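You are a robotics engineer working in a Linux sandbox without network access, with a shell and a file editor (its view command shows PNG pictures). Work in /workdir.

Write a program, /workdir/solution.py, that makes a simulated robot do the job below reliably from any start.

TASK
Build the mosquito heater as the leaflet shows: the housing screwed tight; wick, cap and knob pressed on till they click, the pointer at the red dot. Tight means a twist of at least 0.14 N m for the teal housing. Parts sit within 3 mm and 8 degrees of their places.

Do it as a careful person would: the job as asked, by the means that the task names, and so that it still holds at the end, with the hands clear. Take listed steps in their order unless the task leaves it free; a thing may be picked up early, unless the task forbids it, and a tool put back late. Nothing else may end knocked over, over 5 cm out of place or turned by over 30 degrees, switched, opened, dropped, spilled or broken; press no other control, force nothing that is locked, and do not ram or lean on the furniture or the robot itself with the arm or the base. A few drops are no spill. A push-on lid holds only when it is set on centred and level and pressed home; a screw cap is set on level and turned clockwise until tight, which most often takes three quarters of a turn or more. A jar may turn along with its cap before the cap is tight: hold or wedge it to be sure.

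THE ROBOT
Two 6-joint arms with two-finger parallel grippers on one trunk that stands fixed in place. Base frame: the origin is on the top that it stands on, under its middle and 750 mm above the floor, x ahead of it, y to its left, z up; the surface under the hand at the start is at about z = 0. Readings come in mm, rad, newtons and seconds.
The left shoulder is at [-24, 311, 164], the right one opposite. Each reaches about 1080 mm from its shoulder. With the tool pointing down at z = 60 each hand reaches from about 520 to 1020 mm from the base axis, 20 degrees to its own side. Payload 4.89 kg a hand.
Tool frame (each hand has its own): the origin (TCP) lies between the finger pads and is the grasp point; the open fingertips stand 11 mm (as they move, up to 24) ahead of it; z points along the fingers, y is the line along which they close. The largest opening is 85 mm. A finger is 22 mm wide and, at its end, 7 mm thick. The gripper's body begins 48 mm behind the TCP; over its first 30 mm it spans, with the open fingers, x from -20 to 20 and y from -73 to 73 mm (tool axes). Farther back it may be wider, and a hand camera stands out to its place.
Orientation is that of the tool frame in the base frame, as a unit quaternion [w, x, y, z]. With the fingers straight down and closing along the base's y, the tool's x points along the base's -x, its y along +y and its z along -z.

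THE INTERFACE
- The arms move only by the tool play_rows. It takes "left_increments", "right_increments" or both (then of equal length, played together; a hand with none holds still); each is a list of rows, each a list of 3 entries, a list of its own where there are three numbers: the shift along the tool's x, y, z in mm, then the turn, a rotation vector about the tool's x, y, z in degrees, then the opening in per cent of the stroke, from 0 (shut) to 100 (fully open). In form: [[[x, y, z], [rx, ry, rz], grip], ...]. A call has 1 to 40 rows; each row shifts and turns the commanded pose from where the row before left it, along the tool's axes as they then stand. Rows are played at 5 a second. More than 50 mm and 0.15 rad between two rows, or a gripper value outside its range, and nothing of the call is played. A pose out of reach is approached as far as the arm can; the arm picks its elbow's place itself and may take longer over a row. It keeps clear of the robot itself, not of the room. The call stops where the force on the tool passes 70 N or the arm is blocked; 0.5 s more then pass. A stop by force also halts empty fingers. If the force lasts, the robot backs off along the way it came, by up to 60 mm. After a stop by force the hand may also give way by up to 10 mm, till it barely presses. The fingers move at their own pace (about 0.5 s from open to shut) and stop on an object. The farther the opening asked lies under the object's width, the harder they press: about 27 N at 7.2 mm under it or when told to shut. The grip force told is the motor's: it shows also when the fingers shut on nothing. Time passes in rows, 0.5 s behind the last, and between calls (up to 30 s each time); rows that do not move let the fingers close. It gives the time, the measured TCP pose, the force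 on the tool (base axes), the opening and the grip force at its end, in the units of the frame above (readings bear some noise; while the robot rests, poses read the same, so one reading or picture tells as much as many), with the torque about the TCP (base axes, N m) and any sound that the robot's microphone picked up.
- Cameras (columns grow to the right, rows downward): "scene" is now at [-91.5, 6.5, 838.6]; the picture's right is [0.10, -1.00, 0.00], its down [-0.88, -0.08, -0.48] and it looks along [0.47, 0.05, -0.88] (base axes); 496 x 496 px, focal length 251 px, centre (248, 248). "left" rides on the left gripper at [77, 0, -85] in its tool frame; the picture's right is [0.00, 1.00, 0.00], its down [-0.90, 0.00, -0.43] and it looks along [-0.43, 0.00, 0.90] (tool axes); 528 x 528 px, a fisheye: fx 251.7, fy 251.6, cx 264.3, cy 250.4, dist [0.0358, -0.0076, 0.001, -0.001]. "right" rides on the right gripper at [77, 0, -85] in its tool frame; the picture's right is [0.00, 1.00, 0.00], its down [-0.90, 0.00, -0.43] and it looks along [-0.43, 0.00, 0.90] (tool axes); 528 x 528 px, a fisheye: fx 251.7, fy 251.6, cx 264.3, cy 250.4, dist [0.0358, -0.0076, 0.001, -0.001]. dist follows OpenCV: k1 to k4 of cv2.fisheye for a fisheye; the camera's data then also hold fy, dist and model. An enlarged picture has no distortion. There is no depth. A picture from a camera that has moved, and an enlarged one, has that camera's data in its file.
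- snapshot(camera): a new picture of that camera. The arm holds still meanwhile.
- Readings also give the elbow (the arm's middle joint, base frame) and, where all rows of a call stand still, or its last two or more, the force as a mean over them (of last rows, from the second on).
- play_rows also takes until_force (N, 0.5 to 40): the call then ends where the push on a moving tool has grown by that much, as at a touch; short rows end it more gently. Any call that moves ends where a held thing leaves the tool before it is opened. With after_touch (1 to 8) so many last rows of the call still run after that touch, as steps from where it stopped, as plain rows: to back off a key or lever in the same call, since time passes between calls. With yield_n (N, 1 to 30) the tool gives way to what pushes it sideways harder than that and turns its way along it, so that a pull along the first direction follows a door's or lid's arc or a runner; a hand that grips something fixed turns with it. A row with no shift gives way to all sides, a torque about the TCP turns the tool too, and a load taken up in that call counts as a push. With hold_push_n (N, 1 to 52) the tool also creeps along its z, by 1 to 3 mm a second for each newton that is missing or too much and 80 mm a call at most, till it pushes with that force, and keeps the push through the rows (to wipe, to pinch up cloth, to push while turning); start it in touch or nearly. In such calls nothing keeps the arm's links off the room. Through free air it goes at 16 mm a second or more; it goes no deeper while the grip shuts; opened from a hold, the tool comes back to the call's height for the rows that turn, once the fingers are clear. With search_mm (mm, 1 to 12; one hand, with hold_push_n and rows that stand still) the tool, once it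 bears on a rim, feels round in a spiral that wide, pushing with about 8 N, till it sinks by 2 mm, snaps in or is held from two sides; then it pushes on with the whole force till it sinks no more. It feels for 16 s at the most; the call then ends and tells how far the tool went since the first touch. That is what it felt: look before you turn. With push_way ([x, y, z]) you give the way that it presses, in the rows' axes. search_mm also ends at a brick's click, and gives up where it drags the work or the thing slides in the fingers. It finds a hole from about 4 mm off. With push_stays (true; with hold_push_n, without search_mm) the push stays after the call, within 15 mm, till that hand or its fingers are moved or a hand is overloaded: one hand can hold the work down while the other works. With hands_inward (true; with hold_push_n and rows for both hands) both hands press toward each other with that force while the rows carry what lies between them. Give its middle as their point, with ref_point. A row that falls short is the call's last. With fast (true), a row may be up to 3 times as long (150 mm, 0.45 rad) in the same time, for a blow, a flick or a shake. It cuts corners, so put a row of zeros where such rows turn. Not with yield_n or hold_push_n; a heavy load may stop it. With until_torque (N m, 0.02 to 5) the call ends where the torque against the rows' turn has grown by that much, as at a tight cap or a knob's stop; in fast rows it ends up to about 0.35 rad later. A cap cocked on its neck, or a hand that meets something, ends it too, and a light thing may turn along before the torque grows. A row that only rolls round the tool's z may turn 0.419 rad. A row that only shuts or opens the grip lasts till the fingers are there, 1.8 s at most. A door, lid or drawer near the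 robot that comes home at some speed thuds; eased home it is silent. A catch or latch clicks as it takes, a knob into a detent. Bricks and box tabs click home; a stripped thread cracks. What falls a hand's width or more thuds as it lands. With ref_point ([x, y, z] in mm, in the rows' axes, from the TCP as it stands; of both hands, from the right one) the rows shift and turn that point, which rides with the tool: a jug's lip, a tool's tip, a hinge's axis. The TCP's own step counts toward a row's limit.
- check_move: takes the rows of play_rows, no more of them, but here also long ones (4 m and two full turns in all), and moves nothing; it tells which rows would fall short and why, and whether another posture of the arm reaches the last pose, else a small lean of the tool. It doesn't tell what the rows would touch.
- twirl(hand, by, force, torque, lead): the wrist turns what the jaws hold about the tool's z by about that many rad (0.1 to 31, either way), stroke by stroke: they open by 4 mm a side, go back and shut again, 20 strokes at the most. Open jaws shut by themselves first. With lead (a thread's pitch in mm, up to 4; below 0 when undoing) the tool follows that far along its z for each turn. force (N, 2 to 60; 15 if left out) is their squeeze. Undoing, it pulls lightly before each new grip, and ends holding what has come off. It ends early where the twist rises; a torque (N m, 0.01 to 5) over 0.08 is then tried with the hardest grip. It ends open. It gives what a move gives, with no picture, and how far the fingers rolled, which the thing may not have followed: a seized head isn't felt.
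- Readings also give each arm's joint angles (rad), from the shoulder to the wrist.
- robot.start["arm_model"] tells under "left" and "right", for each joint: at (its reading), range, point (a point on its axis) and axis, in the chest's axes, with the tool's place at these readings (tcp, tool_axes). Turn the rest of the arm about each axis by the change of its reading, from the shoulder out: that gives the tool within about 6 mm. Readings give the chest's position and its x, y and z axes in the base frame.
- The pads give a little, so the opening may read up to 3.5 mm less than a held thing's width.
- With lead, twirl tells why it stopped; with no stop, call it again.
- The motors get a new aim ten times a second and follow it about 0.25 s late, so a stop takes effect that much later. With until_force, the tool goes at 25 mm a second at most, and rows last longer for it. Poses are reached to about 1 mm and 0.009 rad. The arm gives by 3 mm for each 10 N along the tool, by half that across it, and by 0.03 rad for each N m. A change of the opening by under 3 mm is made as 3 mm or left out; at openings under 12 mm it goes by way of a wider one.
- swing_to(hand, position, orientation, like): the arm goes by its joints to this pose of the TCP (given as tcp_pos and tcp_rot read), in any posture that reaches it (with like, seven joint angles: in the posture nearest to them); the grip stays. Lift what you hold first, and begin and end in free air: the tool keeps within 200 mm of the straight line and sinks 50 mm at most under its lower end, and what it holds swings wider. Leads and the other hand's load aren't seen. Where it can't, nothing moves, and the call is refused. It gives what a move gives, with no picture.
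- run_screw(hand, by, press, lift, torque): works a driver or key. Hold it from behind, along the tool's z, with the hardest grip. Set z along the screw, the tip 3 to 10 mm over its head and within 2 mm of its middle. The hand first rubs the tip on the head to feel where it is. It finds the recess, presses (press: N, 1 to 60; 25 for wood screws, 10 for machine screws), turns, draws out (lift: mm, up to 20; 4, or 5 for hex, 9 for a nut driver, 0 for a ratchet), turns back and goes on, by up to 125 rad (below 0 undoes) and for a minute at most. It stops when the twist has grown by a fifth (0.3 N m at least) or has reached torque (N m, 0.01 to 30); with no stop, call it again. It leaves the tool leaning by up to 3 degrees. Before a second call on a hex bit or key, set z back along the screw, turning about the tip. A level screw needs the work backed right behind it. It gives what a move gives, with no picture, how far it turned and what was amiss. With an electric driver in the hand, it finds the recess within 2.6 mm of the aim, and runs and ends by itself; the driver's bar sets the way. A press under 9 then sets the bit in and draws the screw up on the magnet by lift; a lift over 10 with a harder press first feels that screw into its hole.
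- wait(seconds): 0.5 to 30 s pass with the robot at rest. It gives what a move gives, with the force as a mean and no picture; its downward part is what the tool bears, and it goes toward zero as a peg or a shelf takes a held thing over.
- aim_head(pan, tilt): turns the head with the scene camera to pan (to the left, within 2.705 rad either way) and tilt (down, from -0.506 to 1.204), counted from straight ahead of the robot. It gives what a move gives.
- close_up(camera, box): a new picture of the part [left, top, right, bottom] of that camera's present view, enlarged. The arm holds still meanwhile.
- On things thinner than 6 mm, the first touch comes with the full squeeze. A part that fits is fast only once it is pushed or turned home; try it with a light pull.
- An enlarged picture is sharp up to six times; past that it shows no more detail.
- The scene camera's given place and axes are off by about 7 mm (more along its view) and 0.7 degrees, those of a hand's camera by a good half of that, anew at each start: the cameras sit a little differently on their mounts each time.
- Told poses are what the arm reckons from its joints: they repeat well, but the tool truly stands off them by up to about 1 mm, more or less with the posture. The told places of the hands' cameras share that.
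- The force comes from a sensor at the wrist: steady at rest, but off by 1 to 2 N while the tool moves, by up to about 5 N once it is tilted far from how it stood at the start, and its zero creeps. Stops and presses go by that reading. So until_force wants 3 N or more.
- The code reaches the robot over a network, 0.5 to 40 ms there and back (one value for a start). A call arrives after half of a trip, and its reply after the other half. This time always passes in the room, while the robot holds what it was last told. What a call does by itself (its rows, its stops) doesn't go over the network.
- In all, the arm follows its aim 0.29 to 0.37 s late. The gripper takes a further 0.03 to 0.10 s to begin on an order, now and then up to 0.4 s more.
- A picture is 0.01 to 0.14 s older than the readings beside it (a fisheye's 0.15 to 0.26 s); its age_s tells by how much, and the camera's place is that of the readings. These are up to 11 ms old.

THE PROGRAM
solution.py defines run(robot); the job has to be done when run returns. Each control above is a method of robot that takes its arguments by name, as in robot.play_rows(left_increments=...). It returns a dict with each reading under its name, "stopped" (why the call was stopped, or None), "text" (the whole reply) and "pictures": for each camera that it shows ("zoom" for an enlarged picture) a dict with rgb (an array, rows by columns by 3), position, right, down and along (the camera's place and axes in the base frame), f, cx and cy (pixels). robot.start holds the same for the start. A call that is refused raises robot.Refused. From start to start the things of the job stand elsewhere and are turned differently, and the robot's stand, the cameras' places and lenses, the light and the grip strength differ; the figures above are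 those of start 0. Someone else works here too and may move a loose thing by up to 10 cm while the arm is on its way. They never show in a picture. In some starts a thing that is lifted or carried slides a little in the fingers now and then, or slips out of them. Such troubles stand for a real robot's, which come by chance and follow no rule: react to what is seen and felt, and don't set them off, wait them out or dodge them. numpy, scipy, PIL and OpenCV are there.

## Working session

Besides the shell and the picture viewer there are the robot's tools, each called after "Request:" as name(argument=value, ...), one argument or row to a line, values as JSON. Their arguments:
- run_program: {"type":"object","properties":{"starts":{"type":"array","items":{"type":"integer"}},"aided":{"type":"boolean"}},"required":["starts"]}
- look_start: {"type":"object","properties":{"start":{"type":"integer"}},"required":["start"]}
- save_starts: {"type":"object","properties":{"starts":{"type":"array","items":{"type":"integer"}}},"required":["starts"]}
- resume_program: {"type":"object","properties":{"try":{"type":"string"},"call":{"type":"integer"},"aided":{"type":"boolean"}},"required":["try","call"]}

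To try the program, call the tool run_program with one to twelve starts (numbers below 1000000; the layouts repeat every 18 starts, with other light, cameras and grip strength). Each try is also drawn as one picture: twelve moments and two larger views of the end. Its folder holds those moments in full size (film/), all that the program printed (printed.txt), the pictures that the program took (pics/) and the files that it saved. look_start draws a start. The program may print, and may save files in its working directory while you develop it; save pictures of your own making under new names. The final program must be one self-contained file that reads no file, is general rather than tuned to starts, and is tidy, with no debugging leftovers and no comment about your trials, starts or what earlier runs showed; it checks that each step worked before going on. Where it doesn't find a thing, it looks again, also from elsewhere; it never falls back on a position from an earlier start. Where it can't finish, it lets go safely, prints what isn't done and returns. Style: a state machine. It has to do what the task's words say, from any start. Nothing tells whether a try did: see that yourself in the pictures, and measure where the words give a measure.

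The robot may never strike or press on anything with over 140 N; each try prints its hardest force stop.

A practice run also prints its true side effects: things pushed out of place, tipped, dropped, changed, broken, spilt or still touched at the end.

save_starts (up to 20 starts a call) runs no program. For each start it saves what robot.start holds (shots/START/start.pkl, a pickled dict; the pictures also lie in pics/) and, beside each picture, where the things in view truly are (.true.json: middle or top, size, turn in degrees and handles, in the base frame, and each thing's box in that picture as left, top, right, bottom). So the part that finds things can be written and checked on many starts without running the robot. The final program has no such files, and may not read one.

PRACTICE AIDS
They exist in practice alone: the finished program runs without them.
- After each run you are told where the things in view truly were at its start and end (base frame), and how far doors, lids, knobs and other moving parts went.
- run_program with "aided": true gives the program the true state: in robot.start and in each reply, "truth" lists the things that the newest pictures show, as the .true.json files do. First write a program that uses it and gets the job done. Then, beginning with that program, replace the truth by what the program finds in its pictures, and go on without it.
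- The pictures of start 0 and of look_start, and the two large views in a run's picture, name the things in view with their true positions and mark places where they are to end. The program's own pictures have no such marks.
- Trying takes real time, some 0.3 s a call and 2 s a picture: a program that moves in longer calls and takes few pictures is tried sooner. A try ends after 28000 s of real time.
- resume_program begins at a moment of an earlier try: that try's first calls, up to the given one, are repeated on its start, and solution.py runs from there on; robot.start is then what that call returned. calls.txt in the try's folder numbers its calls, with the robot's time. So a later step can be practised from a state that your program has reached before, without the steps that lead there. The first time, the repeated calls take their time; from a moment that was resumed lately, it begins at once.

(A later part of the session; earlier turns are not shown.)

```bash
cd /workdir && cat src/c_arm.py src/d_scene.py
```

```text
# ---------------------------------------------------------------- the arms
# A stance is (x, y, z, yaw, pitch) of the tool. Yaw is the heading of the
# camera's side; a positive pitch leans the wrist toward that side.

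STROKE = 85.0
SPARE = 14.0    # the fingers open so much wider than a part
PAD_HALF, PAD_LENGTH = 11.0, 37.5
FINGERS_DOWN = np.diag([1.0, -1.0, -1.0])
UP, YAW = np.eye(5)[2:4]


def tool_pose(stance):
    stance = np.asarray(stance, float)
    flat = stance.reshape(-1, 5)
    frames = pose(flat[:, :3], about(Z, flat[:, 3]) @ about(Y, flat[:, 4]) @ FINGERS_DOWN)
    return frames.reshape(stance.shape[:-1] + (4, 4))


def stances_for(point, targets, yaws, pitches):
    """Stances that bring a point of the tool's frame to the targets."""
    stances = np.stack(np.broadcast_arrays(*np.transpose(targets), yaws, pitches), -1).astype(float)
    stances[..., :3] -= tool_pose(stances)[..., :3, :3] @ point
    return stances


def between(stances, step, turn=7.5):
    """Stances along a route, at most one step and one turn apart, without the first."""
    out = []
    for a, b in zip(stances, stances[1:]):
        gap = np.subtract(b, a)
        count = int(max(np.linalg.norm(gap[:3]) / step, np.linalg.norm(gap[3:]) / turn)) + 1
        out.extend(np.linspace(a, b, count + 1)[1:])
    return np.array(out)


def alike(stances, stance, pitch_apart):
    return (np.abs(stances - stance) < (45, 45, 45, 40, pitch_apart)).all(-1)


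def tip_reach(opening):
    """How far the fingertips stand ahead of the TCP; the fingers swing on links."""
    return np.sqrt(57.15 ** 2 - (opening / 2 - 5.4) ** 2) - 32.7


def pad_middle(opening):
    return (tip_reach(opening) - PAD_HALF) * Z


def pad_reach(angle):
    """How far a pad's rounded end reaches from its middle, at an angle to the finger."""
    return 4 + 7 * (abs(np.cos(np.radians(angle))) + abs(np.sin(np.radians(angle))))


def righting_pitch(held):
    """The tool's pitch at which a held part is upright."""
    return float(np.degrees(np.arctan2(-held[0, 2], -held[2, 2])))


def by_ends(held):
    """Whether a part is held with its axis from pad to pad."""
    return abs(held[1, 2]) > 0.7


def width_held(part, held):
    return part.shape.height if by_ends(held) else part.width


def hand_balls(opening):
    """The gripper, its camera and the wrist as balls (x, y, z, radius) in the tool frame."""
    tip, inner = tip_reach(opening), opening / 2
    finger = [(x, inner + 3.5, tip - z, 3.5) for x in (-7.5, 0, 7.5) for z in (3.5, 10, 18, 26, 34)]
    finger += [(x, inner + 9, tip - z, 5) for x in (-5, 5) for z in (11, 20, 30)]
    finger += [(x, inner + 14, tip - 41, 7) for x in (-7, 7)]
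    low, high = np.array([inner + 25, tip - 50]), np.array([55.5 + 0.75 * opening ** 0.5, -63 - opening / 3.6])
    finger += [(x, *(low + t * (high - low)), 7) for x in (-8, 0, 8) for t in np.linspace(0, 1, 6)]
    finger += [(x, inner + 7, tip - 44, 7) for x in (-13, 13)]
    body = [(0, y, -68, 21) for y in (-22, 0, 22)] + [(0, 0, z, 41) for z in range(-120, -200, -18)]
    body += [(0, 0, z, 47) for z in (-205, -230, -255)]
    body += [(80, 0, -97, 21), (56, 0, -110, 14), (-40, -8, -100, 23), (-40, 8, -100, 23)]
    return np.array(finger + [(x, -y, z, r) for x, y, z, r in finger] + body, float)


def working_hand(width, spare=SPARE):
    """The hand's balls both open round a part and shut on it."""
    return np.unique(np.vstack([hand_balls(min(width + spare, STROKE)), hand_balls(width)]), axis=0)


def part_balls(part, frame):
    """A part as balls of no radius."""
    return np.pad(to_world(frame, part.shape.skin()), ((0, 0), (0, 1)))


class Arm:
    SHOULDER_HEIGHT, UPPER_ARM, FOREARM = 164.0, 425.0, 392.0
    WRIST, WRIST_LINK, WRIST_OFFSET = 242.0, 100.0, 134.0
    GIVE = 0.3      # mm for each newton along the tool

    def __init__(self, robot, name, readings):
        self.robot, self.name, self.readings = robot, name, readings
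        self.side = 1 if name == "left" else -1
        self.base = np.array(robot.start["arm_model"][name]["point"][0][:2])
        self.bias = np.zeros(3)                         # of the told position, against the camera's
        self.aim, self.aim_known = self.frame, True     # the pose that the rows have asked for
        self.opening = min(self.width, STROKE)
        self.lens = robot.start["pictures"][name]
        self.camera = np.linalg.inv(self.frame) @ View(self.lens, pose()).told
        self.mount, self.calibrated = pose(), False
        self.clicked = False

    def read(self, what):
        return np.array(self.readings[f"{self.name}_{what}"], float)

    @property
    def frame(self):
        turn = Rotation.from_quat(np.roll(self.read("tcp_rot"), -1))
        return pose(self.read("tcp_pos") + self.bias, turn.as_matrix())

    @property
    def width(self):
        return float(self.read("grip_width"))

    @property
    def twist(self):
        """Torque against a clockwise turn."""
        return float(self.read("ft_torque")[2])

    @property
    def stance(self):
        frame = self.aim
        pitch = np.degrees(np.arctan2(-frame[2, 0], -frame[2, 2]))
        return self.unwound(np.array([*frame[:3, 3], heading(frame[:3, 1]) + 90, pitch]))

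    def wrist(self, stances):
        return point_of(tool_pose(stances), -self.WRIST * Z)

    def bearing(self, stances):
        """Heading of the plane in which the arm bends."""
        out = self.wrist(stances)[..., :2] - self.base
        sine = np.minimum(self.WRIST_OFFSET / np.linalg.norm(out, axis=-1), 1)
        return np.degrees(np.arctan2(out[..., 1], out[..., 0]) + self.side * np.arcsin(sine))

    def roll(self, stances):
        """Roughly the last joint's angle from the middle of its range."""
        return stances[..., 3] - self.bearing(stances) - 180 * self.side

    def unwound(self, stances):
        """The same poses with the yaw that the last joint can reach."""
        roll = self.roll(stances)
        return stances + np.multiply.outer(wrapped(roll) - roll, YAW)

    def might_reach(self, stances):
        return (np.abs(self.roll(stances)) < 165) & (apart(self.wrist(stances), self.base) > 245)

    def balls(self, stances, carried):
        """Centres and radii of the balls that ride on the tool, and of those on wrist and forearm."""
        frames, plane = tool_pose(stances), about(Z, self.bearing(stances))
        ahead, normal = plane[..., 0], plane[..., 1]
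        joint = self.wrist(stances) + self.WRIST_LINK * unit(np.cross(normal, frames[..., :3, 2]))
        links = [joint + self.side * t * normal for t in (-15, 30, 80, self.WRIST_OFFSET)]
        out, up = apart(links[-1], self.base), links[-1][..., 2] - self.SHOULDER_HEIGHT
        span = np.hypot(out, up)
        cosine = (self.FOREARM ** 2 + span ** 2 - self.UPPER_ARM ** 2) / (2 * self.FOREARM * span)
        slope = (np.arccos(np.clip(cosine, -1, 1)) - np.arctan2(up, out))[..., None]
        links += [links[-1] + t * (np.sin(slope) * Z - np.cos(slope) * ahead) for t in (55, 110, 165, 220)]
        return (np.concatenate([to_world(frames, carried[:, :3]), np.stack(links, -2)], -2),
                np.concatenate([carried[:, 3], [50] * len(links)]))

    def _rows(self, frames):
        steps = np.linalg.inv(np.concatenate([self.aim[None], frames[:-1]])) @ frames
        turns = Rotation.from_matrix(steps[:, :3, :3]).as_rotvec(degrees=True)
        return {f"{self.name}_increments": [[step[:3, 3].tolist(), turn.tolist(), 100 * self.opening / STROKE]
                                            for step, turn in zip(steps, turns)]}

    def reaches(self, route):
        """Whether the arm can follow the route without meeting the robot or a joint's end."""
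        for coarse in (1, 2, 4):
            stances = between([self.stance, *route], 90 * coarse, 30 * coarse)
            if len(stances) <= 40:
                break
        return "fall short" not in self.robot.check_move(**self._rows(tool_pose(stances)))["text"]

    def play(self, frames, **options):
        """Pass through the poses. Returns why the arm stopped early, or None."""
        for first in range(0, len(frames), 40):
            batch = frames[first:first + 40]
            reply = self.robot.play_rows(**self._rows(batch), **options)
            self.readings.update(reply)
            self._track(batch[-1], reply["stopped"] or "search_mm" in options, "hold_push_n" in options)
            self.clicked |= any("heard" in line and ("snap" in line or "click" in line)
                                for line in reply["text"].splitlines())
            if reply["stopped"]:
                return reply["stopped"]
        return None

    def _track(self, goal, diverted, pushed):
        """Update the aim. The joints stick a little, so one reading corrects it only in part."""
        actual, force = self.frame, self.read("ft_force")
        loaded = np.linalg.norm(force) > 7
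        if pushed:
            self.aim = actual if diverted else shifted(goal, (actual - goal)[2, 3] * Z)
            self.aim, self.aim_known = shifted(self.aim, -self.GIVE * force[2] * Z), False
        elif diverted or np.linalg.norm((goal - actual)[:3, 3]) > (12 if loaded else 4):
            self.aim, self.aim_known = actual, False
        elif loaded:
            self.aim = goal
        else:
            travel = np.linalg.norm((goal - self.aim)[:3, 3])
            share = min(0.1 + np.sqrt(travel) / 25, 0.8) if self.aim_known else 1.0
            error = Rotation.from_matrix(actual[:3, :3] @ goal[:3, :3].T).as_rotvec()
            turn = Rotation.from_rotvec(error * (share / 2 if self.aim_known else 1)).as_matrix()
            self.aim = pose(goal[:3, 3] + share * (actual - goal)[:3, 3], turn @ goal[:3, :3])
            self.aim_known = True

    def move(self, *route, step=30, turn=7.5, **options):
        """Follow a route and come to rest at its end."""
        stances = between([self.stance, *route, route[-1], route[-1]], step, turn)
        return self.play(tool_pose(stances), **options)

    def stay(self, rows, **options):
        return self.play(np.array([self.aim] * rows), **options)

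    def grip(self, opening):
        self.opening = float(np.clip(opening, 0, STROKE))
        self.stay(3)

    def press(self, force, **options):
        """Push straight down."""
        self.stay(4, hold_push_n=force, push_way=(-self.aim[2, :3]).tolist(), **options)

    def ease(self):
        """Take back a downward push."""
        slack = (self.frame - self.aim)[2, 3]
        if slack > 0.8:
            self.move(self.stance + slack * UP)

    def look(self, point, radius):
        """An enlarged picture of what lies within a radius of a point."""
        lens, size = self.lens, self.lens["rgb"].shape[0]
        ray = to_local(self.frame @ self.camera @ self.mount, point)
        angle = np.arctan2(np.hypot(*ray[:2]), ray[2])
        angle *= 1 + sum(k * angle ** (2 * i + 2) for i, k in enumerate(lens["dist"]))
        half = int(np.clip(lens["f"] * np.arctan(radius / np.linalg.norm(ray)), size / 12, size / 3.4))
        middle = np.array([lens["cx"], lens["cy"]]) + lens["f"] * angle * unit(ray[:2])
        u, v = (int(c) for c in np.clip(middle, half, size - half))
        reply = self.robot.close_up(camera=self.name, box=[u - half, v - half, u + half, v + half])
        return View(reply["pictures"]["zoom"], self.mount)

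    def tool_in(self, view):
        """The tool's pose when a picture was taken."""
        return view.told @ np.linalg.inv(self.camera)

    def block_fingers(self, view, front_only=False):
        """Leave the fingers out of a picture; only their front half can hide a gripped part."""
        inner, tip, tool = self.width / 2, tip_reach(self.width), self.tool_in(view)
        depth = np.array([-0.1 if front_only else -1, 1])
        for side in (-1, 1):
            view.block(to_world(tool, grid(12 * depth, side * np.array([inner - 0.7, inner + 13]),
                                           [tip + 0.5, tip - PAD_LENGTH])))
            view.block(to_world(tool, grid(19 * depth, side * np.array([inner, inner + 33]),
                                           [tip - PAD_LENGTH, tip - 60])))

    def calibrate(self, sights):
        """Take the errors of camera mount and position reading from (tool pose, view, fit) of the foot.

        Returns the foot's pose, or None where the sights don't agree on one.
        """
        level, first = Freedom((X, Y), (Z,)), sights[0][2].frame

        def unpack(x):
            return (pose(x[:3], Rotation.from_rotvec(x[3:6], degrees=True).as_matrix()),
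                    level.vary(shifted(first, -first[2, 3] * Z), x[6:])[0])

        def misses(x):
            mount, foot = unpack(x)
            for _, view, _ in sights:
                view.mount = mount
            return [fit.misses(view, foot) / view.scale(foot[:3, 3]) for _, view, fit in sights]

        best = least_squares(lambda x: np.concatenate([*misses(x), x[:3] / 100, x[3:6] / 2]),
                             np.zeros(9), loss="soft_l1", f_scale=0.3).x
        if max(np.median(np.abs(miss)) for miss in misses(best)) > 0.45:
            return None
        self.mount, foot = unpack(best)
        offsets = np.linalg.lstsq(np.vstack([np.column_stack([tool[:3, :3], X, Y]) for tool, _, _ in sights]),
                                  np.concatenate([(view.told - tool)[:3, 3] for tool, view, _ in sights]),
                                  rcond=None)[0]
        turn = Rotation.from_matrix([tool[:3, :3].T @ view.told[:3, :3] for tool, view, _ in sights]).mean()
        self.camera, self.bias = pose(offsets[:3], turn.as_matrix()), np.append(offsets[3:], 0)
        self.aim, self.calibrated = shifted(self.aim, self.bias), True
        return foot


# ------------------------------------------------- what stands on the table

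@dataclass
class Block:
    frame: np.ndarray
    half: tuple

    def distance(self, points):
        over = np.abs(to_local(self.frame, points)) - self.half
        return np.linalg.norm(np.maximum(over, 0), axis=-1) + np.minimum(over.max(-1), 0)


@dataclass
class Post:
    frame: np.ndarray
    radius: float
    low: float
    high: float

    def distance(self, points):
        local = to_local(self.frame, points)
        out = np.hypot(local[..., 0], local[..., 1]) - self.radius
        up = np.maximum(self.low - local[..., 2], local[..., 2] - self.high)
        return np.hypot(np.maximum(out, 0), np.maximum(up, 0)) + np.minimum(np.maximum(out, up), 0)


def posts(shape, frame):
    return [Post(frame, outer + 1, low, high) for _, outer, low, high in shape.tubes]


def gaps(obstacles, centres, radii=0):
    """The least gap between sets of balls and each obstacle, which is a list of solids."""
    return np.stack([np.min([(solid.distance(centres) - radii).min(-1) for solid in obstacle], 0)
                     for obstacle in obstacles], -1)


def crowding(gap):
    """A cost that grows as the gaps to the obstacles narrow."""
    costs = np.maximum(15 - gap, 0) ** 2 + 200 * np.maximum(2 - gap, 0)
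    return np.where(gap.min(-1) < 0.5, np.inf, costs.sum(-1))


ELBOW_ROOM = 64.0   # wanted around the heater's axis
MAX_SHIFT = 36.0    # of the foot, to get that room


class Scene:
    """Where things were last seen."""

    def __init__(self, arms):
        mast = [Post(pose(), 58, 0, 46), Post(pose(), 50, 0, 88), Block(pose((-30, 0, 97.5)), (102, 27, 10)),
                Block(pose((-11, 0, 100), about(Y, -13)), (26, 19, 800))]
        self.robot_body = [mast] + [[Post(pose((*arm.base, 0)), 80, 0, 235)] for arm in arms]
        self.leaflet = self.foot = None
        self.trays = {}         # by side
        self.holders = {}       # the wick's holder, in the frame of the tray on that side
        self.loose = {}         # by part
        self.built = []
        self.mishaps = []       # stances in which the work on the present part went wrong

    def heater(self):
        """The foot's shape with the parts that are built on its collar."""
        shape = FOOT
        for part in self.built:
            if part is not KNOB:
                shape = shape.stacked(part.shape, part.seat)
        return shape

    def seat(self, part, height):
        """A part's pose over its place on the heater; for the knob, x points at the red dot."""
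        return self.foot @ pose((SHAFT[0] if part is KNOB else 0, 0, height), about(Z, heading(RED_DOT - SHAFT)))

    def sits(self, part, frame, height, turn=7):
        """Whether a part is upright on its place, no higher than so; the knob also turned by no more than so."""
        local = np.linalg.inv(self.seat(part, 0)) @ frame
        return (apart(local[:3, 3], 0 * X) < 4 and lean(local) < 6 and part.seat - 8 < local[2, 3] < height
                and (part is not KNOB or abs(heading(local[:3, 0])) < turn))

    def repeats(self, stances):
        """How often the work went wrong in about these stances."""
        return sum(alike(stances, mishap, 20) for mishap in self.mishaps)

    def obstacles(self, without=None):
        """Lists of solids; the first is the ground that the parts rest on."""
        found = [[Block(pose((0, 0, -50)), (2000, 2000, 50))], *self.robot_body]
        if self.leaflet is not None:
            found.append([Block(self.leaflet @ pose(turn=LEAFLET_LEAN) @ pose(100 * X),
                                (103, LEAFLET_HALF + 15, LEAFLET_LENGTH + 3))])
        for side, tray in self.trays.items():
            found[0].append(Block(tray, (TRAY_HALF, TRAY_HALF, TRAY_FLOOR)))
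            found.append([Block(tray @ pose(t @ (TRAY_HALF - 2, 0, 0), t), (3, TRAY_HALF, TRAY_RIM))
                          for t in about(Z, [0, 90, 180, 270])])
            if side in self.holders:
                found.append([Post(tray @ self.holders[side], HOLDER_RADIUS, 0, HOLDER_TOP)])
        if self.foot is not None and without is not COLLAR:
            found.append([Block(self.foot @ pose(FOOT_MIDDLE), FOOT_HALF + (1, 1, 0)),
                          *posts(self.heater(), self.foot)])
        return found + [posts(part.shape, frame) for part, frame in self.loose.items() if part is not without]

    def way_to_room(self):
        """The short shift of the foot that best lets the fingers circle the housing."""
        shifts, obstacles = places_near(0 * X, MAX_SHIFT, 4), self.obstacles(without=COLLAR)[1:]
        axis = to_world(self.foot, grid([0], [0], HOUSING.seat + HOUSING.tips + np.array([0, 30])))
        sole = to_world(self.foot, FOOT_MIDDLE + FOOT_HALF * grid(*[np.linspace(-1, 1, 9)] * 2, [-0.5]))
        room, clearance = (gaps(obstacles, points + shifts[:, None]).min(1) for points in (axis, sole))
        costs = apart(shifts, 0 * X) + 3 * np.maximum(ELBOW_ROOM - room, 0) + 50 * np.maximum(5 - clearance, 0)
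        return shifts[costs.argmin()]

    def surface(self, places):
        """The places raised onto the tray or the heater where one stands there."""
        places = places * (1, 1, 0)
        for tray in self.trays.values():
            places[np.abs(to_local(tray, places)[:, :2]).max(1) < TRAY_HALF, 2] = TRAY_FLOOR
        on_foot = to_local(self.foot, places)
        places[(np.abs(on_foot - FOOT_MIDDLE) < FOOT_HALF)[:, :2].all(1), 2] = DECK
        if HOUSING in self.built:
            places[apart(on_foot, 0 * X) < HOUSING.shape.radius, 2] = RING.seat
        return places

    def open_places(self, middle, radius, step):
        """Places around a middle where a loose part can lie."""
        places = self.surface(places_near(middle, radius, step))
        free = gaps(self.robot_body, places[:, None] + Z).min(1) > 3
        if self.leaflet is not None:
            x, y, _ = to_local(self.leaflet, places).T
            free &= (x < -3) | (np.abs(y) > LEAFLET_HALF + x)
        return places[free]

    def note(self, part, frame):
        """Remember a loose part; an upright wick tells where its holder is."""
        self.loose[part] = frame
        for side, tray in self.trays.items():
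            place = to_local(tray, frame[:3, 3])
            if part is WICK and lean(frame) < 10 and np.abs(place[:2]).max() < TRAY_HALF:
                self.holders[side] = pose(place * (1, 1, 0))


# ------------------------------------------------------ choosing stances

MAX_PITCH = 62.0
SEEING_PITCH = (-35.0, 46.0)    # beyond these the hand hides the heater from its camera
ANY_PITCH, ASIDE = np.arange(-45, 46, 15), (0, -6, 6)
MAKESHIFT_COST, REGRASP_COST = 300.0, 1500.0


class Planner:
    """Stances, with their costs, in which one arm can take or leave one part."""

    def __init__(self, scene, arm, part):
        self.scene, self.arm, self.part = scene, arm, part
        self.obstacles = scene.obstacles(without=part)
        self.hand, self.skin = working_hand(part.width), part.shape.skin()

    def costs(self, stances, hand=None):
        """For coming down into each stance and working the fingers there."""
        hand = self.hand if hand is None else hand
        gap = np.min([gaps(self.obstacles, *self.arm.balls(stances + z * UP, hand)) for z in (0, 12, 28, 50)], 0)
        yaw, pitch = np.abs(stances[:, 3:].T)
        costs = crowding(gap) + 0.1 * yaw + 3 * pitch + 0.05 * pitch ** 2 + 80 * self.scene.repeats(stances)
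        return np.where(self.arm.might_reach(stances), costs, np.inf)

    def over_seat(self, held, yaws, height):
        """Stances that hold the part upright over its place. The knob's pointer sets the yaw itself."""
        seat, pitch = self.scene.seat(self.part, height), righting_pitch(held)
        if self.part is KNOB:
            pointer = (tool_pose((0, 0, 0, 0, pitch)) @ held)[:3, 0]
            yaws = np.full(np.shape(yaws), heading(seat[:3, 0]) - heading(pointer))
        return self.arm.unwound(stances_for(held[:3, 3], seat[:3, 3], yaws, pitch))

    def blinded(self, stances, held):
        """Whether the heater stands between the camera and the held knob."""
        tools = np.linalg.inv(self.scene.foot) @ tool_pose(stances)
        eyes = (tools @ self.arm.camera @ self.arm.mount)[..., None, :3, 3]
        skin = to_world(tools @ held, 1.2 * self.skin)
        return (self.part is KNOB) & hidden_by(self.scene.heater().tubes, skin, eyes).any(-1)

    def placings(self, held):
        stances = self.over_seat(held, np.arange(0, 360, 360 if self.part is KNOB else 15), self.part.rest + 2)
        pitch = righting_pitch(held)
        least, most = (-25, 25) if self.part is KNOB else SEEING_PITCH
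        steepness = 5 * max(pitch - 20, 0) if least < pitch < most and not by_ends(held) else np.inf
        return stances, self.costs(stances) + steepness + 200 * self.blinded(stances, held)

    def grasp_stance(self, frame, width, yaw, pitch, pad, aside=0, ground_gap=2):
        """The stance with the pads at a point, or over it where the ground is in the way."""
        lowest = to_world(frame, self.skin)[:, 2].min() + ground_gap + pad_reach(pitch)
        pad = pad + max(lowest - pad[2], 0) * Z + about(Z, yaw) @ (aside * X)
        return stances_for(pad_middle(width), pad, yaw, pitch)

    def deepest_hold(self, frame, yaw, pitch):
        """The point for the pads that is as far down the part as its place on the heater allows."""
        slant = righting_pitch(np.linalg.inv(tool_pose((0, 0, 0, yaw, pitch))) @ frame)
        depth = self.part.tips + pad_reach(slant)
        return point_of(frame, (self.part.shape.height - depth if abs(slant) > 110 else depth) * Z)

    def firm_grasps(self, frame):
        if lean(frame) < 20:
            angles = grid(np.arange(0, 360, 15), [0, -8, 8, -16, 16])
        elif lean(frame) < 160:
            angles = grid(heading(frame[:3, 2]) + np.array([0, 180]), np.arange(-60, 61, 7.5))
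        else:
            angles = grid(np.arange(0, 360, 15), [0, -32, 32, -45, 45])
        return self.arm.unwound(np.array([
            self.grasp_stance(frame, self.part.width, *angle, self.deepest_hold(frame, *angle))
            for angle in angles]))

    def shallow_grasps(self, frame):
        """With the fingertips or a corner of the pads, anywhere along the part."""
        width, tubes = self.part.width, self.part.shape.tubes
        if 20 < lean(frame) < 160:
            points = [point_of(frame, z * Z) for _, outer, low, high in tubes if abs(2 * outer - width) < 1
                      for z in np.linspace(low, high, 4)
                      if not any(tube[1] > outer + 1 and tube[2] - 14 < z < tube[3] + 14 for tube in tubes)]
            holds = [(*angle, point, 0, np.clip(width / 2 - 3, 2, 8)) for point in points
                     for angle in grid(heading(frame[:3, 2]) + np.array([0, 180]), ANY_PITCH)]
        else:
            holds = [(*angle, self.deepest_hold(frame, *angle), aside, 8)
                     for *angle, aside in grid(np.arange(0, 360, 10), ANY_PITCH, ASIDE)]
        return self.arm.unwound(np.array([self.grasp_stance(frame, width, *hold) for hold in holds]))

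    def end_grasps(self, frame):
        """With a pad on each end of a lying part."""
        shape = self.part.shape
        holds = [(*angle, point_of(frame, shape.middle) - (shape.radius - 4) * tool_pose((0, 0, 0, *angle))[:3, 2],
                  aside) for *angle, aside in grid(heading(frame[:3, 2]) + np.array([90, 270]), ANY_PITCH, ASIDE)]
        return self.arm.unwound(np.array([self.grasp_stance(frame, shape.height, *hold) for hold in holds]))

    def grasps(self, frame, makeshifts):
        """Kinds of grasp as (opening, stances, costs), the cheapest first.

        The makeshifts get a part out of a tight spot. The costs include what is
        needed after the grasp: a placing, or setting down and turning over.
        """
        part, placings, set_downs, plans = self.part, {}, {}, []
        kinds = [(self.firm_grasps(frame), part.width, SPARE, 0)]
        if makeshifts:
            kinds.append((self.shallow_grasps(frame), part.width, SPARE / 2, MAKESHIFT_COST))
        if makeshifts and abs(lean(frame) - LYING) < 12:
            kinds.append((self.end_grasps(frame), part.shape.height, SPARE / 2, 2 * MAKESHIFT_COST))
        for stances, width, spare, handicap in kinds:
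            costs = self.costs(stances, working_hand(width, spare)) + handicap
            for i in np.flatnonzero(np.isfinite(costs)):
                held = np.linalg.inv(tool_pose(stances[i])) @ frame
                slant = None if by_ends(held) else round(righting_pitch(held) / 4)
                hold = slant, to_local(held, pad_middle(width))[2] // 4, part is KNOB and stances[i, 3]
                if hold not in placings:
                    placings[hold] = self.placings(held)[1].min()
                if np.isinf(placings[hold]) and slant not in set_downs:
                    set_downs[slant] = REGRASP_COST + self.set_downs(held)[1].min(initial=3 * REGRASP_COST)
                costs[i] += min(placings[hold], set_downs.get(slant, np.inf))
            if np.isfinite(costs).any():
                plans.append((width + spare, stances, costs))
        return sorted(plans, key=lambda plan: plan[2].min())

    def set_downs(self, held):
        """Stances that leave the part just over a free spot of a tray, as near upright as can be."""
        part, shape, slant = self.part, self.part.shape, righting_pitch(held)
        span = np.linspace(-1, 1, 5) * (TRAY_HALF - shape.reach - 20)
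        spots = np.concatenate([to_world(tray, grid(span, span, [0])) for tray in self.scene.trays.values()])
        spots = spots[apart(spots, self.arm.base) > 300]
        load, hand = part_balls(part, held), working_hand(width_held(part, held))
        options = [(np.zeros((0, 5)), [])]
        for way in (LYING,) if part is WICK or by_ends(held) else shape.ways:
            pitch = 0 if by_ends(held) else slant - np.copysign(way, slant)
            if abs(pitch) > MAX_PITCH:
                continue
            yaws = np.arange(0, 360, 30)
            stances = self.arm.unwound(stances_for(point_of(held, shape.middle), np.repeat(spots, len(yaws), 0),
                                                   np.tile(yaws, len(spots)), pitch))
            centres, radii = self.arm.balls(stances[:1], np.vstack([load, hand]))
            stances += (TRAY_FLOOR + 3 - (centres[..., 2] - radii).min()) * UP
            frames = tool_pose(stances) @ held
            costs = (self.costs(stances, hand) + REGRASP_COST * way / 90
                     + crowding(gaps(self.obstacles[1:], to_world(frames, self.skin)) / 2))
            if way == LYING:
                pads = point_of(frames, (part.tips + PAD_HALF) * Z)
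                pads[:, 2] = TRAY_FLOOR + max(shape.radius, 22)
                next_grasps = stances_for(pad_middle(part.width), pads, heading(-frames[:, :3, 2]), -48)
                costs += np.minimum(self.costs(self.arm.unwound(next_grasps)), REGRASP_COST)
            options.append((stances, costs))
        return tuple(np.concatenate(column) for column in zip(*options))

    def lift(self, frame):
        """How far the part must rise to be clear of what it stands in."""
        skin = to_world(frame, self.skin)
        return next((z for z in range(20, 120, 10) if gaps(self.obstacles, skin + z * Z).min() > 6), 20)
```

```bash
cd /workdir && sed -n 1,340p src/e_job.py
```

```text
# ------------------------------------------------------- the state machine

class State(Enum):
    CHANGE_ARM = auto()
    CALIBRATE = auto()
    SURVEY = auto()
    MAKE_ROOM = auto()
    FIND = auto()
    APPROACH = auto()
    GRASP = auto()
    CARRY = auto()
    SET_DOWN = auto()
    INSERT = auto()
    POINT = auto()
    PRESS = auto()
    PUSH = auto()
    SCREW = auto()
    INSPECT = auto()
    RECOVER = auto()
    GIVE_UP = auto()
    WITHDRAW = auto()
    END = auto()


# Stances from which the hand camera overlooks the table before the robot, and how far it sees there.
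HIGH_LOOKOUT = np.array([150.0, 0, 330, 0, 0])
LOOKOUTS = np.array([(110.0, 0, 190, 0, 0), (85, 190, 190, 0, 0), (85, -190, 190, 0, 0)])
FAR_LOOKOUTS = np.array([(220.0, 290, 330, 0, 0), (220, -290, 330, 0, 0)])
SIGHT = 170.0

MAX_SETBACKS = 12           # for one part
TOUCH = 4.0                 # N
BUMP = 7.0                  # N
NUDGE = 8.0                 # N; enough to slide down a chamfer
PRESS_FORCES = (12, 18)     # N, by the pads
PUSH_FORCES = (18, 26, 36)  # N, by the fingertips
TAPS = [0 * X, 0 * X, *(size * way for size, way in itertools.product((1.2, 2.4), (X, -X, Y, -Y)))]
SCREW_PUSH, TIGHTEN_PUSH = 12, 16       # N; the push also keeps the foot from turning along
SNUG, TIGHT, END_STOP = 0.1, 0.19, 0.32     # N m


class Job:
    def __init__(self, robot):
        self.robot = robot
        readings = dict(robot.start)
        self.arm, self.idle_arm = Arm(robot, "left", readings), Arm(robot, "right", readings)
        self.scene = Scene((self.arm, self.idle_arm))
        self.held = None        # the carried part's pose in the tool frame
        self.target = None      # the stance that the hand is about to go down into
        self.setbacks = 0
        self.room_made = False
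        self.flaws = []

    def run(self):
        state = State.CHANGE_ARM
        while state is not State.END:
            try:
                state = getattr(self, state.name.lower())()
            except (Setback, self.robot.Refused) as trouble:
                print(f"{self.part.name}, {state.name.lower()}: {trouble}")
                self.setbacks += 1
                state = {State.GIVE_UP: State.WITHDRAW, State.WITHDRAW: State.END}.get(state, State.RECOVER)
        undone = [part.name for part in PARTS if part not in self.scene.built] + self.flaws
        print(f"Not done: {', '.join(undone)}." if undone else "The heater is built.")

    @property
    def part(self):
        """The part whose turn it is."""
        return PARTS[min(len(self.scene.built), len(PARTS) - 1)]

    @property
    def planner(self):
        return Planner(self.scene, self.arm, self.part)

    # ---- moving

    def route_to(self, goal, then=()):
        """The lowest clear route up, across and down to a stance, or None. A detour keeps the hand upright."""
        arm, start, obstacles = self.arm, self.arm.stance, self.scene.obstacles()
        carried = hand_balls(arm.width)
        if self.held is not None:
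            carried = np.vstack([carried, part_balls(self.part, self.held)])

        def clearance(*stances):
            return gaps(obstacles, *arm.balls(between([stances[0], *stances], 10, 6), carried)).min(0)

        at_ends = np.minimum(np.minimum(clearance(start), clearance(goal)) - 1, 2)
        refusals = 0
        for margin, lift, detour in itertools.product((12, 2), range(0, 240, 20), (None, 130, 180)):
            top = max(start[2], goal[2]) + lift
            across = [start + (top - start[2]) * UP, goal + (top - goal[2]) * UP]
            if detour:
                across[0][4] = across[1][4] = 0
                across.insert(1, np.r_[detour, (across[0][1:] + across[1][1:]) / 2])
            if clearance(*across).min() >= margin \
                    and (clearance(start, *across, goal) >= at_ends)[at_ends > 0].all():
                if arm.reaches([*across, goal, *then]):
                    return [*across, goal]
                refusals += 1
                if refusals == 3:
                    break
        return None

    def travel(self, *route):
        stopped = self.arm.move(*route, step=35 if self.held is None else 20)
        if stopped:
            self.check_grip()
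            raise Setback(f"stopped on the way ({stopped})")

    def go(self, goal):
        """Travel to a stance if there is a route."""
        route = self.route_to(goal) if self.arm.might_reach(goal) else None
        if route:
            self.travel(*route)
        return route is not None

    def hover(self, stances, costs, height):
        """Make the cheapest stance in reach the target, and travel to a height over it."""
        for _ in range(14):
            if np.isinf(costs).all():
                break
            best = costs.argmin()
            route = self.route_to(stances[best] + height * UP, then=[stances[best]])
            if route:
                self.travel(*route)
                self.target = stances[best]
                return True
            costs[alike(stances, stances[best], 5)] += 100
            costs[best] = np.inf
        return False

    def creep(self, goal):
        """Move slowly, and stop at anything that is in the way."""
        for _ in range(2):
            if not self.arm.move(goal, step=5, until_force=BUMP):
                return
            self.check_grip()
        raise Setback("something is in the hand's way")

    def check_grip(self):
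        if self.held is not None and abs(self.arm.width - width_held(self.part, self.held)) > 4:
            self.scene.loose[self.part], self.held = self.arm.frame @ self.held, None
            self.scene.loose[self.part][2, 3] = 0
            raise Setback("it is no longer between the fingers")

    def reach_in(self):
        """Go down into the target and shut the fingers."""
        self.creep(self.target + (self.arm.stance - self.target)[2] * UP)
        self.creep(self.target)
        self.arm.grip(0)

    def let_go(self):
        """Open the fingers and lift them clear of the part."""
        arm, part = self.arm, self.part
        arm.ease()
        arm.grip(arm.opening or arm.width + SPARE)
        self.held = None
        arm.move(arm.stance + (part.shape.height - part.tips + 15) * UP, step=8)

    # ---- looking

    def view(self, point, radius):
        """A picture of the table, without the fingers and what they hold."""
        view = self.arm.look(point, radius)
        self.arm.block_fingers(view)
        if self.held is not None:
            view.block(to_world(self.arm.tool_in(view) @ self.held, self.part.shape.skin()))
        return view

    def close_view(self, frame, margin=10):
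        return self.view(point_of(frame, self.part.shape.middle), self.part.shape.reach + margin)

    def lookouts(self, near):
        """Visit the lookouts, nearest first, then again with the camera on other sides."""
        for yaw, stances in ((0, LOOKOUTS), (110, LOOKOUTS), (0, FAR_LOOKOUTS), (220, LOOKOUTS)):
            for stance in sorted(stances, key=lambda s: apart(s, near)):
                if self.go(stance + yaw * self.arm.side * YAW):
                    yield stance[:3] * (1, 1, 0)
                elif not yaw and self.go(HIGH_LOOKOUT):
                    yield stance[:3] * (1, 1, 0)

    def spot_foot(self, point, radius):
        view = self.view(point, min(radius, SIGHT))
        return view, find_foot(view, self.scene.heater(), point, radius, self.arm.calibrated)

    def locate_foot(self):
        for point in self.lookouts(LOOKOUTS[0]):
            fit = self.spot_foot(point, 1.3 * SIGHT)[1]
            if fit.convinces():
                self.scene.foot = shifted(fit.frame, -fit.frame[2, 3] * Z)
                return
        raise Setback("the heater's foot is not to be seen")

    def measure_foot(self):
        """Bring the foot's pose up to date. Returns whether it is still about where it was."""
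        scene, shape = self.scene, self.scene.heater()
        view = self.view(point_of(scene.foot, FOOT_MIDDLE + shape.height / 3 * Z), 75)
        fit = best_fit(view, shape, FOOT_FREEDOM.around(scene.foot, (6, 6, 6), 1.5), FOOT_FREEDOM, 1.5)
        if not fit.convinces(0.33, 0.7):
            self.locate_foot()
            return False
        scene.foot = fit.frame
        return True

    def measure_dial(self):
        """Sharpen the foot's place by the dial alone, unless the heater hides it."""
        view = self.view(point_of(self.scene.foot, SHAFT), 35)
        fit = best_fit(view, DIAL, FLAT.around(self.scene.foot, (2, 2), 1), FLAT, 1)
        if fit.convinces(0.4, 0.8):
            self.scene.foot = fit.frame

    def sees_held(self):
        """Find how the part lies between the pads, where it may slide and swivel."""
        self.check_grip()
        if by_ends(self.held) or self.planner.blinded(self.arm.stance, self.held):
            return True
        part, shape = self.part, self.part.shape
        view = self.arm.look(point_of(self.arm.frame @ self.held, shape.middle), shape.reach + 12)
        self.arm.block_fingers(view, front_only=True)
        tool = self.arm.tool_in(view)
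        fit = fit_gripped(view, part, tool @ self.held, tool @ pose(pad_middle(part.width)))
        if is_part(part, fit):
            self.held = np.linalg.inv(tool) @ fit.frame
        return is_part(part, fit)

    def measure_held(self):
        if not self.sees_held():
            raise Setback("it can't be made out between the fingers")

    def seen_seated(self, height, turn=7):
        """Whether the part is to be seen on its place, at about this height."""
        seat = self.scene.seat(self.part, height)
        fit = fit_loose(self.close_view(seat), self.part, seat, (4.5, 4.5, 3))
        return is_part(self.part, fit) and self.scene.sits(self.part, fit.frame, height + 2.2, turn)

    def candidates(self, view, point, part, way):
        """Poses around a point in which a part could rest and the picture shows its colour."""
        scene, step = self.scene, 3.5 if way == LYING else 2
        places = scene.open_places(point, SIGHT, step)
        if part is WICK and way == STANDING:
            places = places + (HOLDER_FLOOR - TRAY_FLOOR) * Z
        if way == LYING:
            places = places[view.shows(part.shape.colour, places + part.shape.radius * Z) > 0.5]
        poses = resting(part.shape, places, way)
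        if way == STANDING and part is self.part:
            poses = np.concatenate([poses, [scene.seat(part, z) for z in np.arange(part.seat, part.entry + 2, 2)]])
        return poses[colour_share(view, part.shape, poses) > 0.5] if len(poses) else poses

    def take_stock(self, view, point):
        """Note the tray that a wide picture shows. Returns the parts seen upright, off the heater."""
        scene, side = self.scene, np.sign(point[1])
        if side:
            tray = find_tray(view, point)
            if tray.convinces(0.25, 0.6):
                scene.trays[side] = tray.frame
        fits = {part: best_fit(view, part.shape, self.candidates(view, point, part, STANDING), FLAT, 2)
                for part in PARTS if part not in scene.built
                and (part not in scene.loose or apart(scene.loose[part][:3, 3], point) < SIGHT)}
        return [(part, fit) for part, fit in fits.items() if is_part(part, fit) and fit.frame[2, 3] < DECK - 1]

    def note_parts(self, sightings):
        """Take over the best sightings; no part is in two places, and no two are in one."""
        taken = {}
        for part, fit in sorted(sightings, key=lambda sighting: -sighting[1].score):
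            if part not in taken and all(apart(fit.frame[:3, 3], place) > part.shape.radius + other.shape.radius - 3
                                         for other, place in taken.items()):
                taken[part] = fit.frame[:3, 3]
                self.scene.note(part, fit.frame)

    def identify(self, guess):
        """Look closely at what may be the part, either way round."""
        part, view = self.part, self.close_view(guess)
        flipped = guess @ pose(2 * part.shape.middle, about(Y, 180))
        return best_of([fit_loose(view, part, frame, (3, 3, 0)) for frame in (guess, flipped)
                        if lean(frame) < max(part.shape.ways) + 1])

    def search(self, point):
        """The part's pose if it is to be seen around a point."""
        part, view = self.part, self.view(point, SIGHT)
        self.note_parts(self.take_stock(view, point))
        fits = [Fit(pose())]
        for way in part.shape.ways:
            poses = self.candidates(view, point, part, way)
            freedom = Freedom((X, Y), (Z,) if way == LYING else (), part.shape.middle, part.shape.reach)
            rough = best_fit(view, part.shape, poses, freedom, 3.5 if way == LYING else 2)
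            if rough.score > 0.15:
                fits.append(self.identify(rough.frame))
            if is_part(part, fits[-1], surely=True):
                break
        return best_of(fits).frame if is_part(part, best_of(fits)) else None

    # ---- the states

    def change_arm(self):
        """Park the working arm behind its shoulder and bring the other over the work."""
        old, new = self.arm, self.idle_arm
        way_out = np.array([(110, 170, 480, 30, 0), (-40, 260, 600, 30, 0), (-90, 340, 620, 30, 0)])
        rise = [arm.stance + max(340 - arm.stance[2], 0) * UP for arm in (old, new)]
        self.travel(rise[0], *way_out * (1, old.side, 1, old.side, 1))
        self.arm, self.idle_arm = new, old
        way_in = way_out[1::-1] if new.stance[2] > 550 else np.array([(380, 250, 360, 110, 0)])
        self.travel(rise[1], *way_in * (1, new.side, 1, new.side, 1), HIGH_LOOKOUT)
        return State.FIND if new.calibrated else State.CALIBRATE

    def calibrate(self):
        """Look at the foot from four sides."""
        arm, scene = self.arm, self.scene
        self.locate_foot()
        middle = point_of(scene.foot, FOOT_MIDDLE + scene.heater().height / 3 * Z)
        sights = []
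        for aside, yaw in ((-55, 0), (55, 0), (0, 90), (0, 180), (30, 135), (-30, 45)):
            stance = np.array([np.clip(middle[0], 115, 160), middle[1] + aside, 165, yaw * arm.side, 0])
            if len(sights) < 4 and self.go(stance):
                view, fit = self.spot_foot(middle, 90)
                if fit.convinces(0.33, 0.7):
                    sights.append((arm.frame, view, fit))
        foot = arm.calibrate(sights) if len(sights) == 4 else None
        if foot is None:
            raise Setback("the views of the foot don't agree")
        scene.foot = foot
        return State.FIND if scene.trays else State.SURVEY

    def survey(self):
        """Get a first idea of the leaflet, the trays and the parts from high up."""
        if not self.go(HIGH_LOOKOUT):
            raise Setback("the lookout is out of reach")
        ahead = HIGH_LOOKOUT[:3] * (1, 1, 0) + 80 * X
        leaflet = find_leaflet(self.view(ahead, 1.6 * SIGHT), ahead)
        if leaflet.convinces():
            self.scene.leaflet = leaflet.frame
        points = LOOKOUTS[1:, :3] * (1, 1, 0)
        self.note_parts([seen for point in points for seen in self.take_stock(self.view(point, SIGHT), point)])
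        return State.FIND

    def make_room(self):
        """Move the foot a little, by its collar, away from what would hinder the fingers."""
        arm, scene, seen = self.arm, self.scene, self.scene.foot
        planner = Planner(scene, arm, COLLAR)
```

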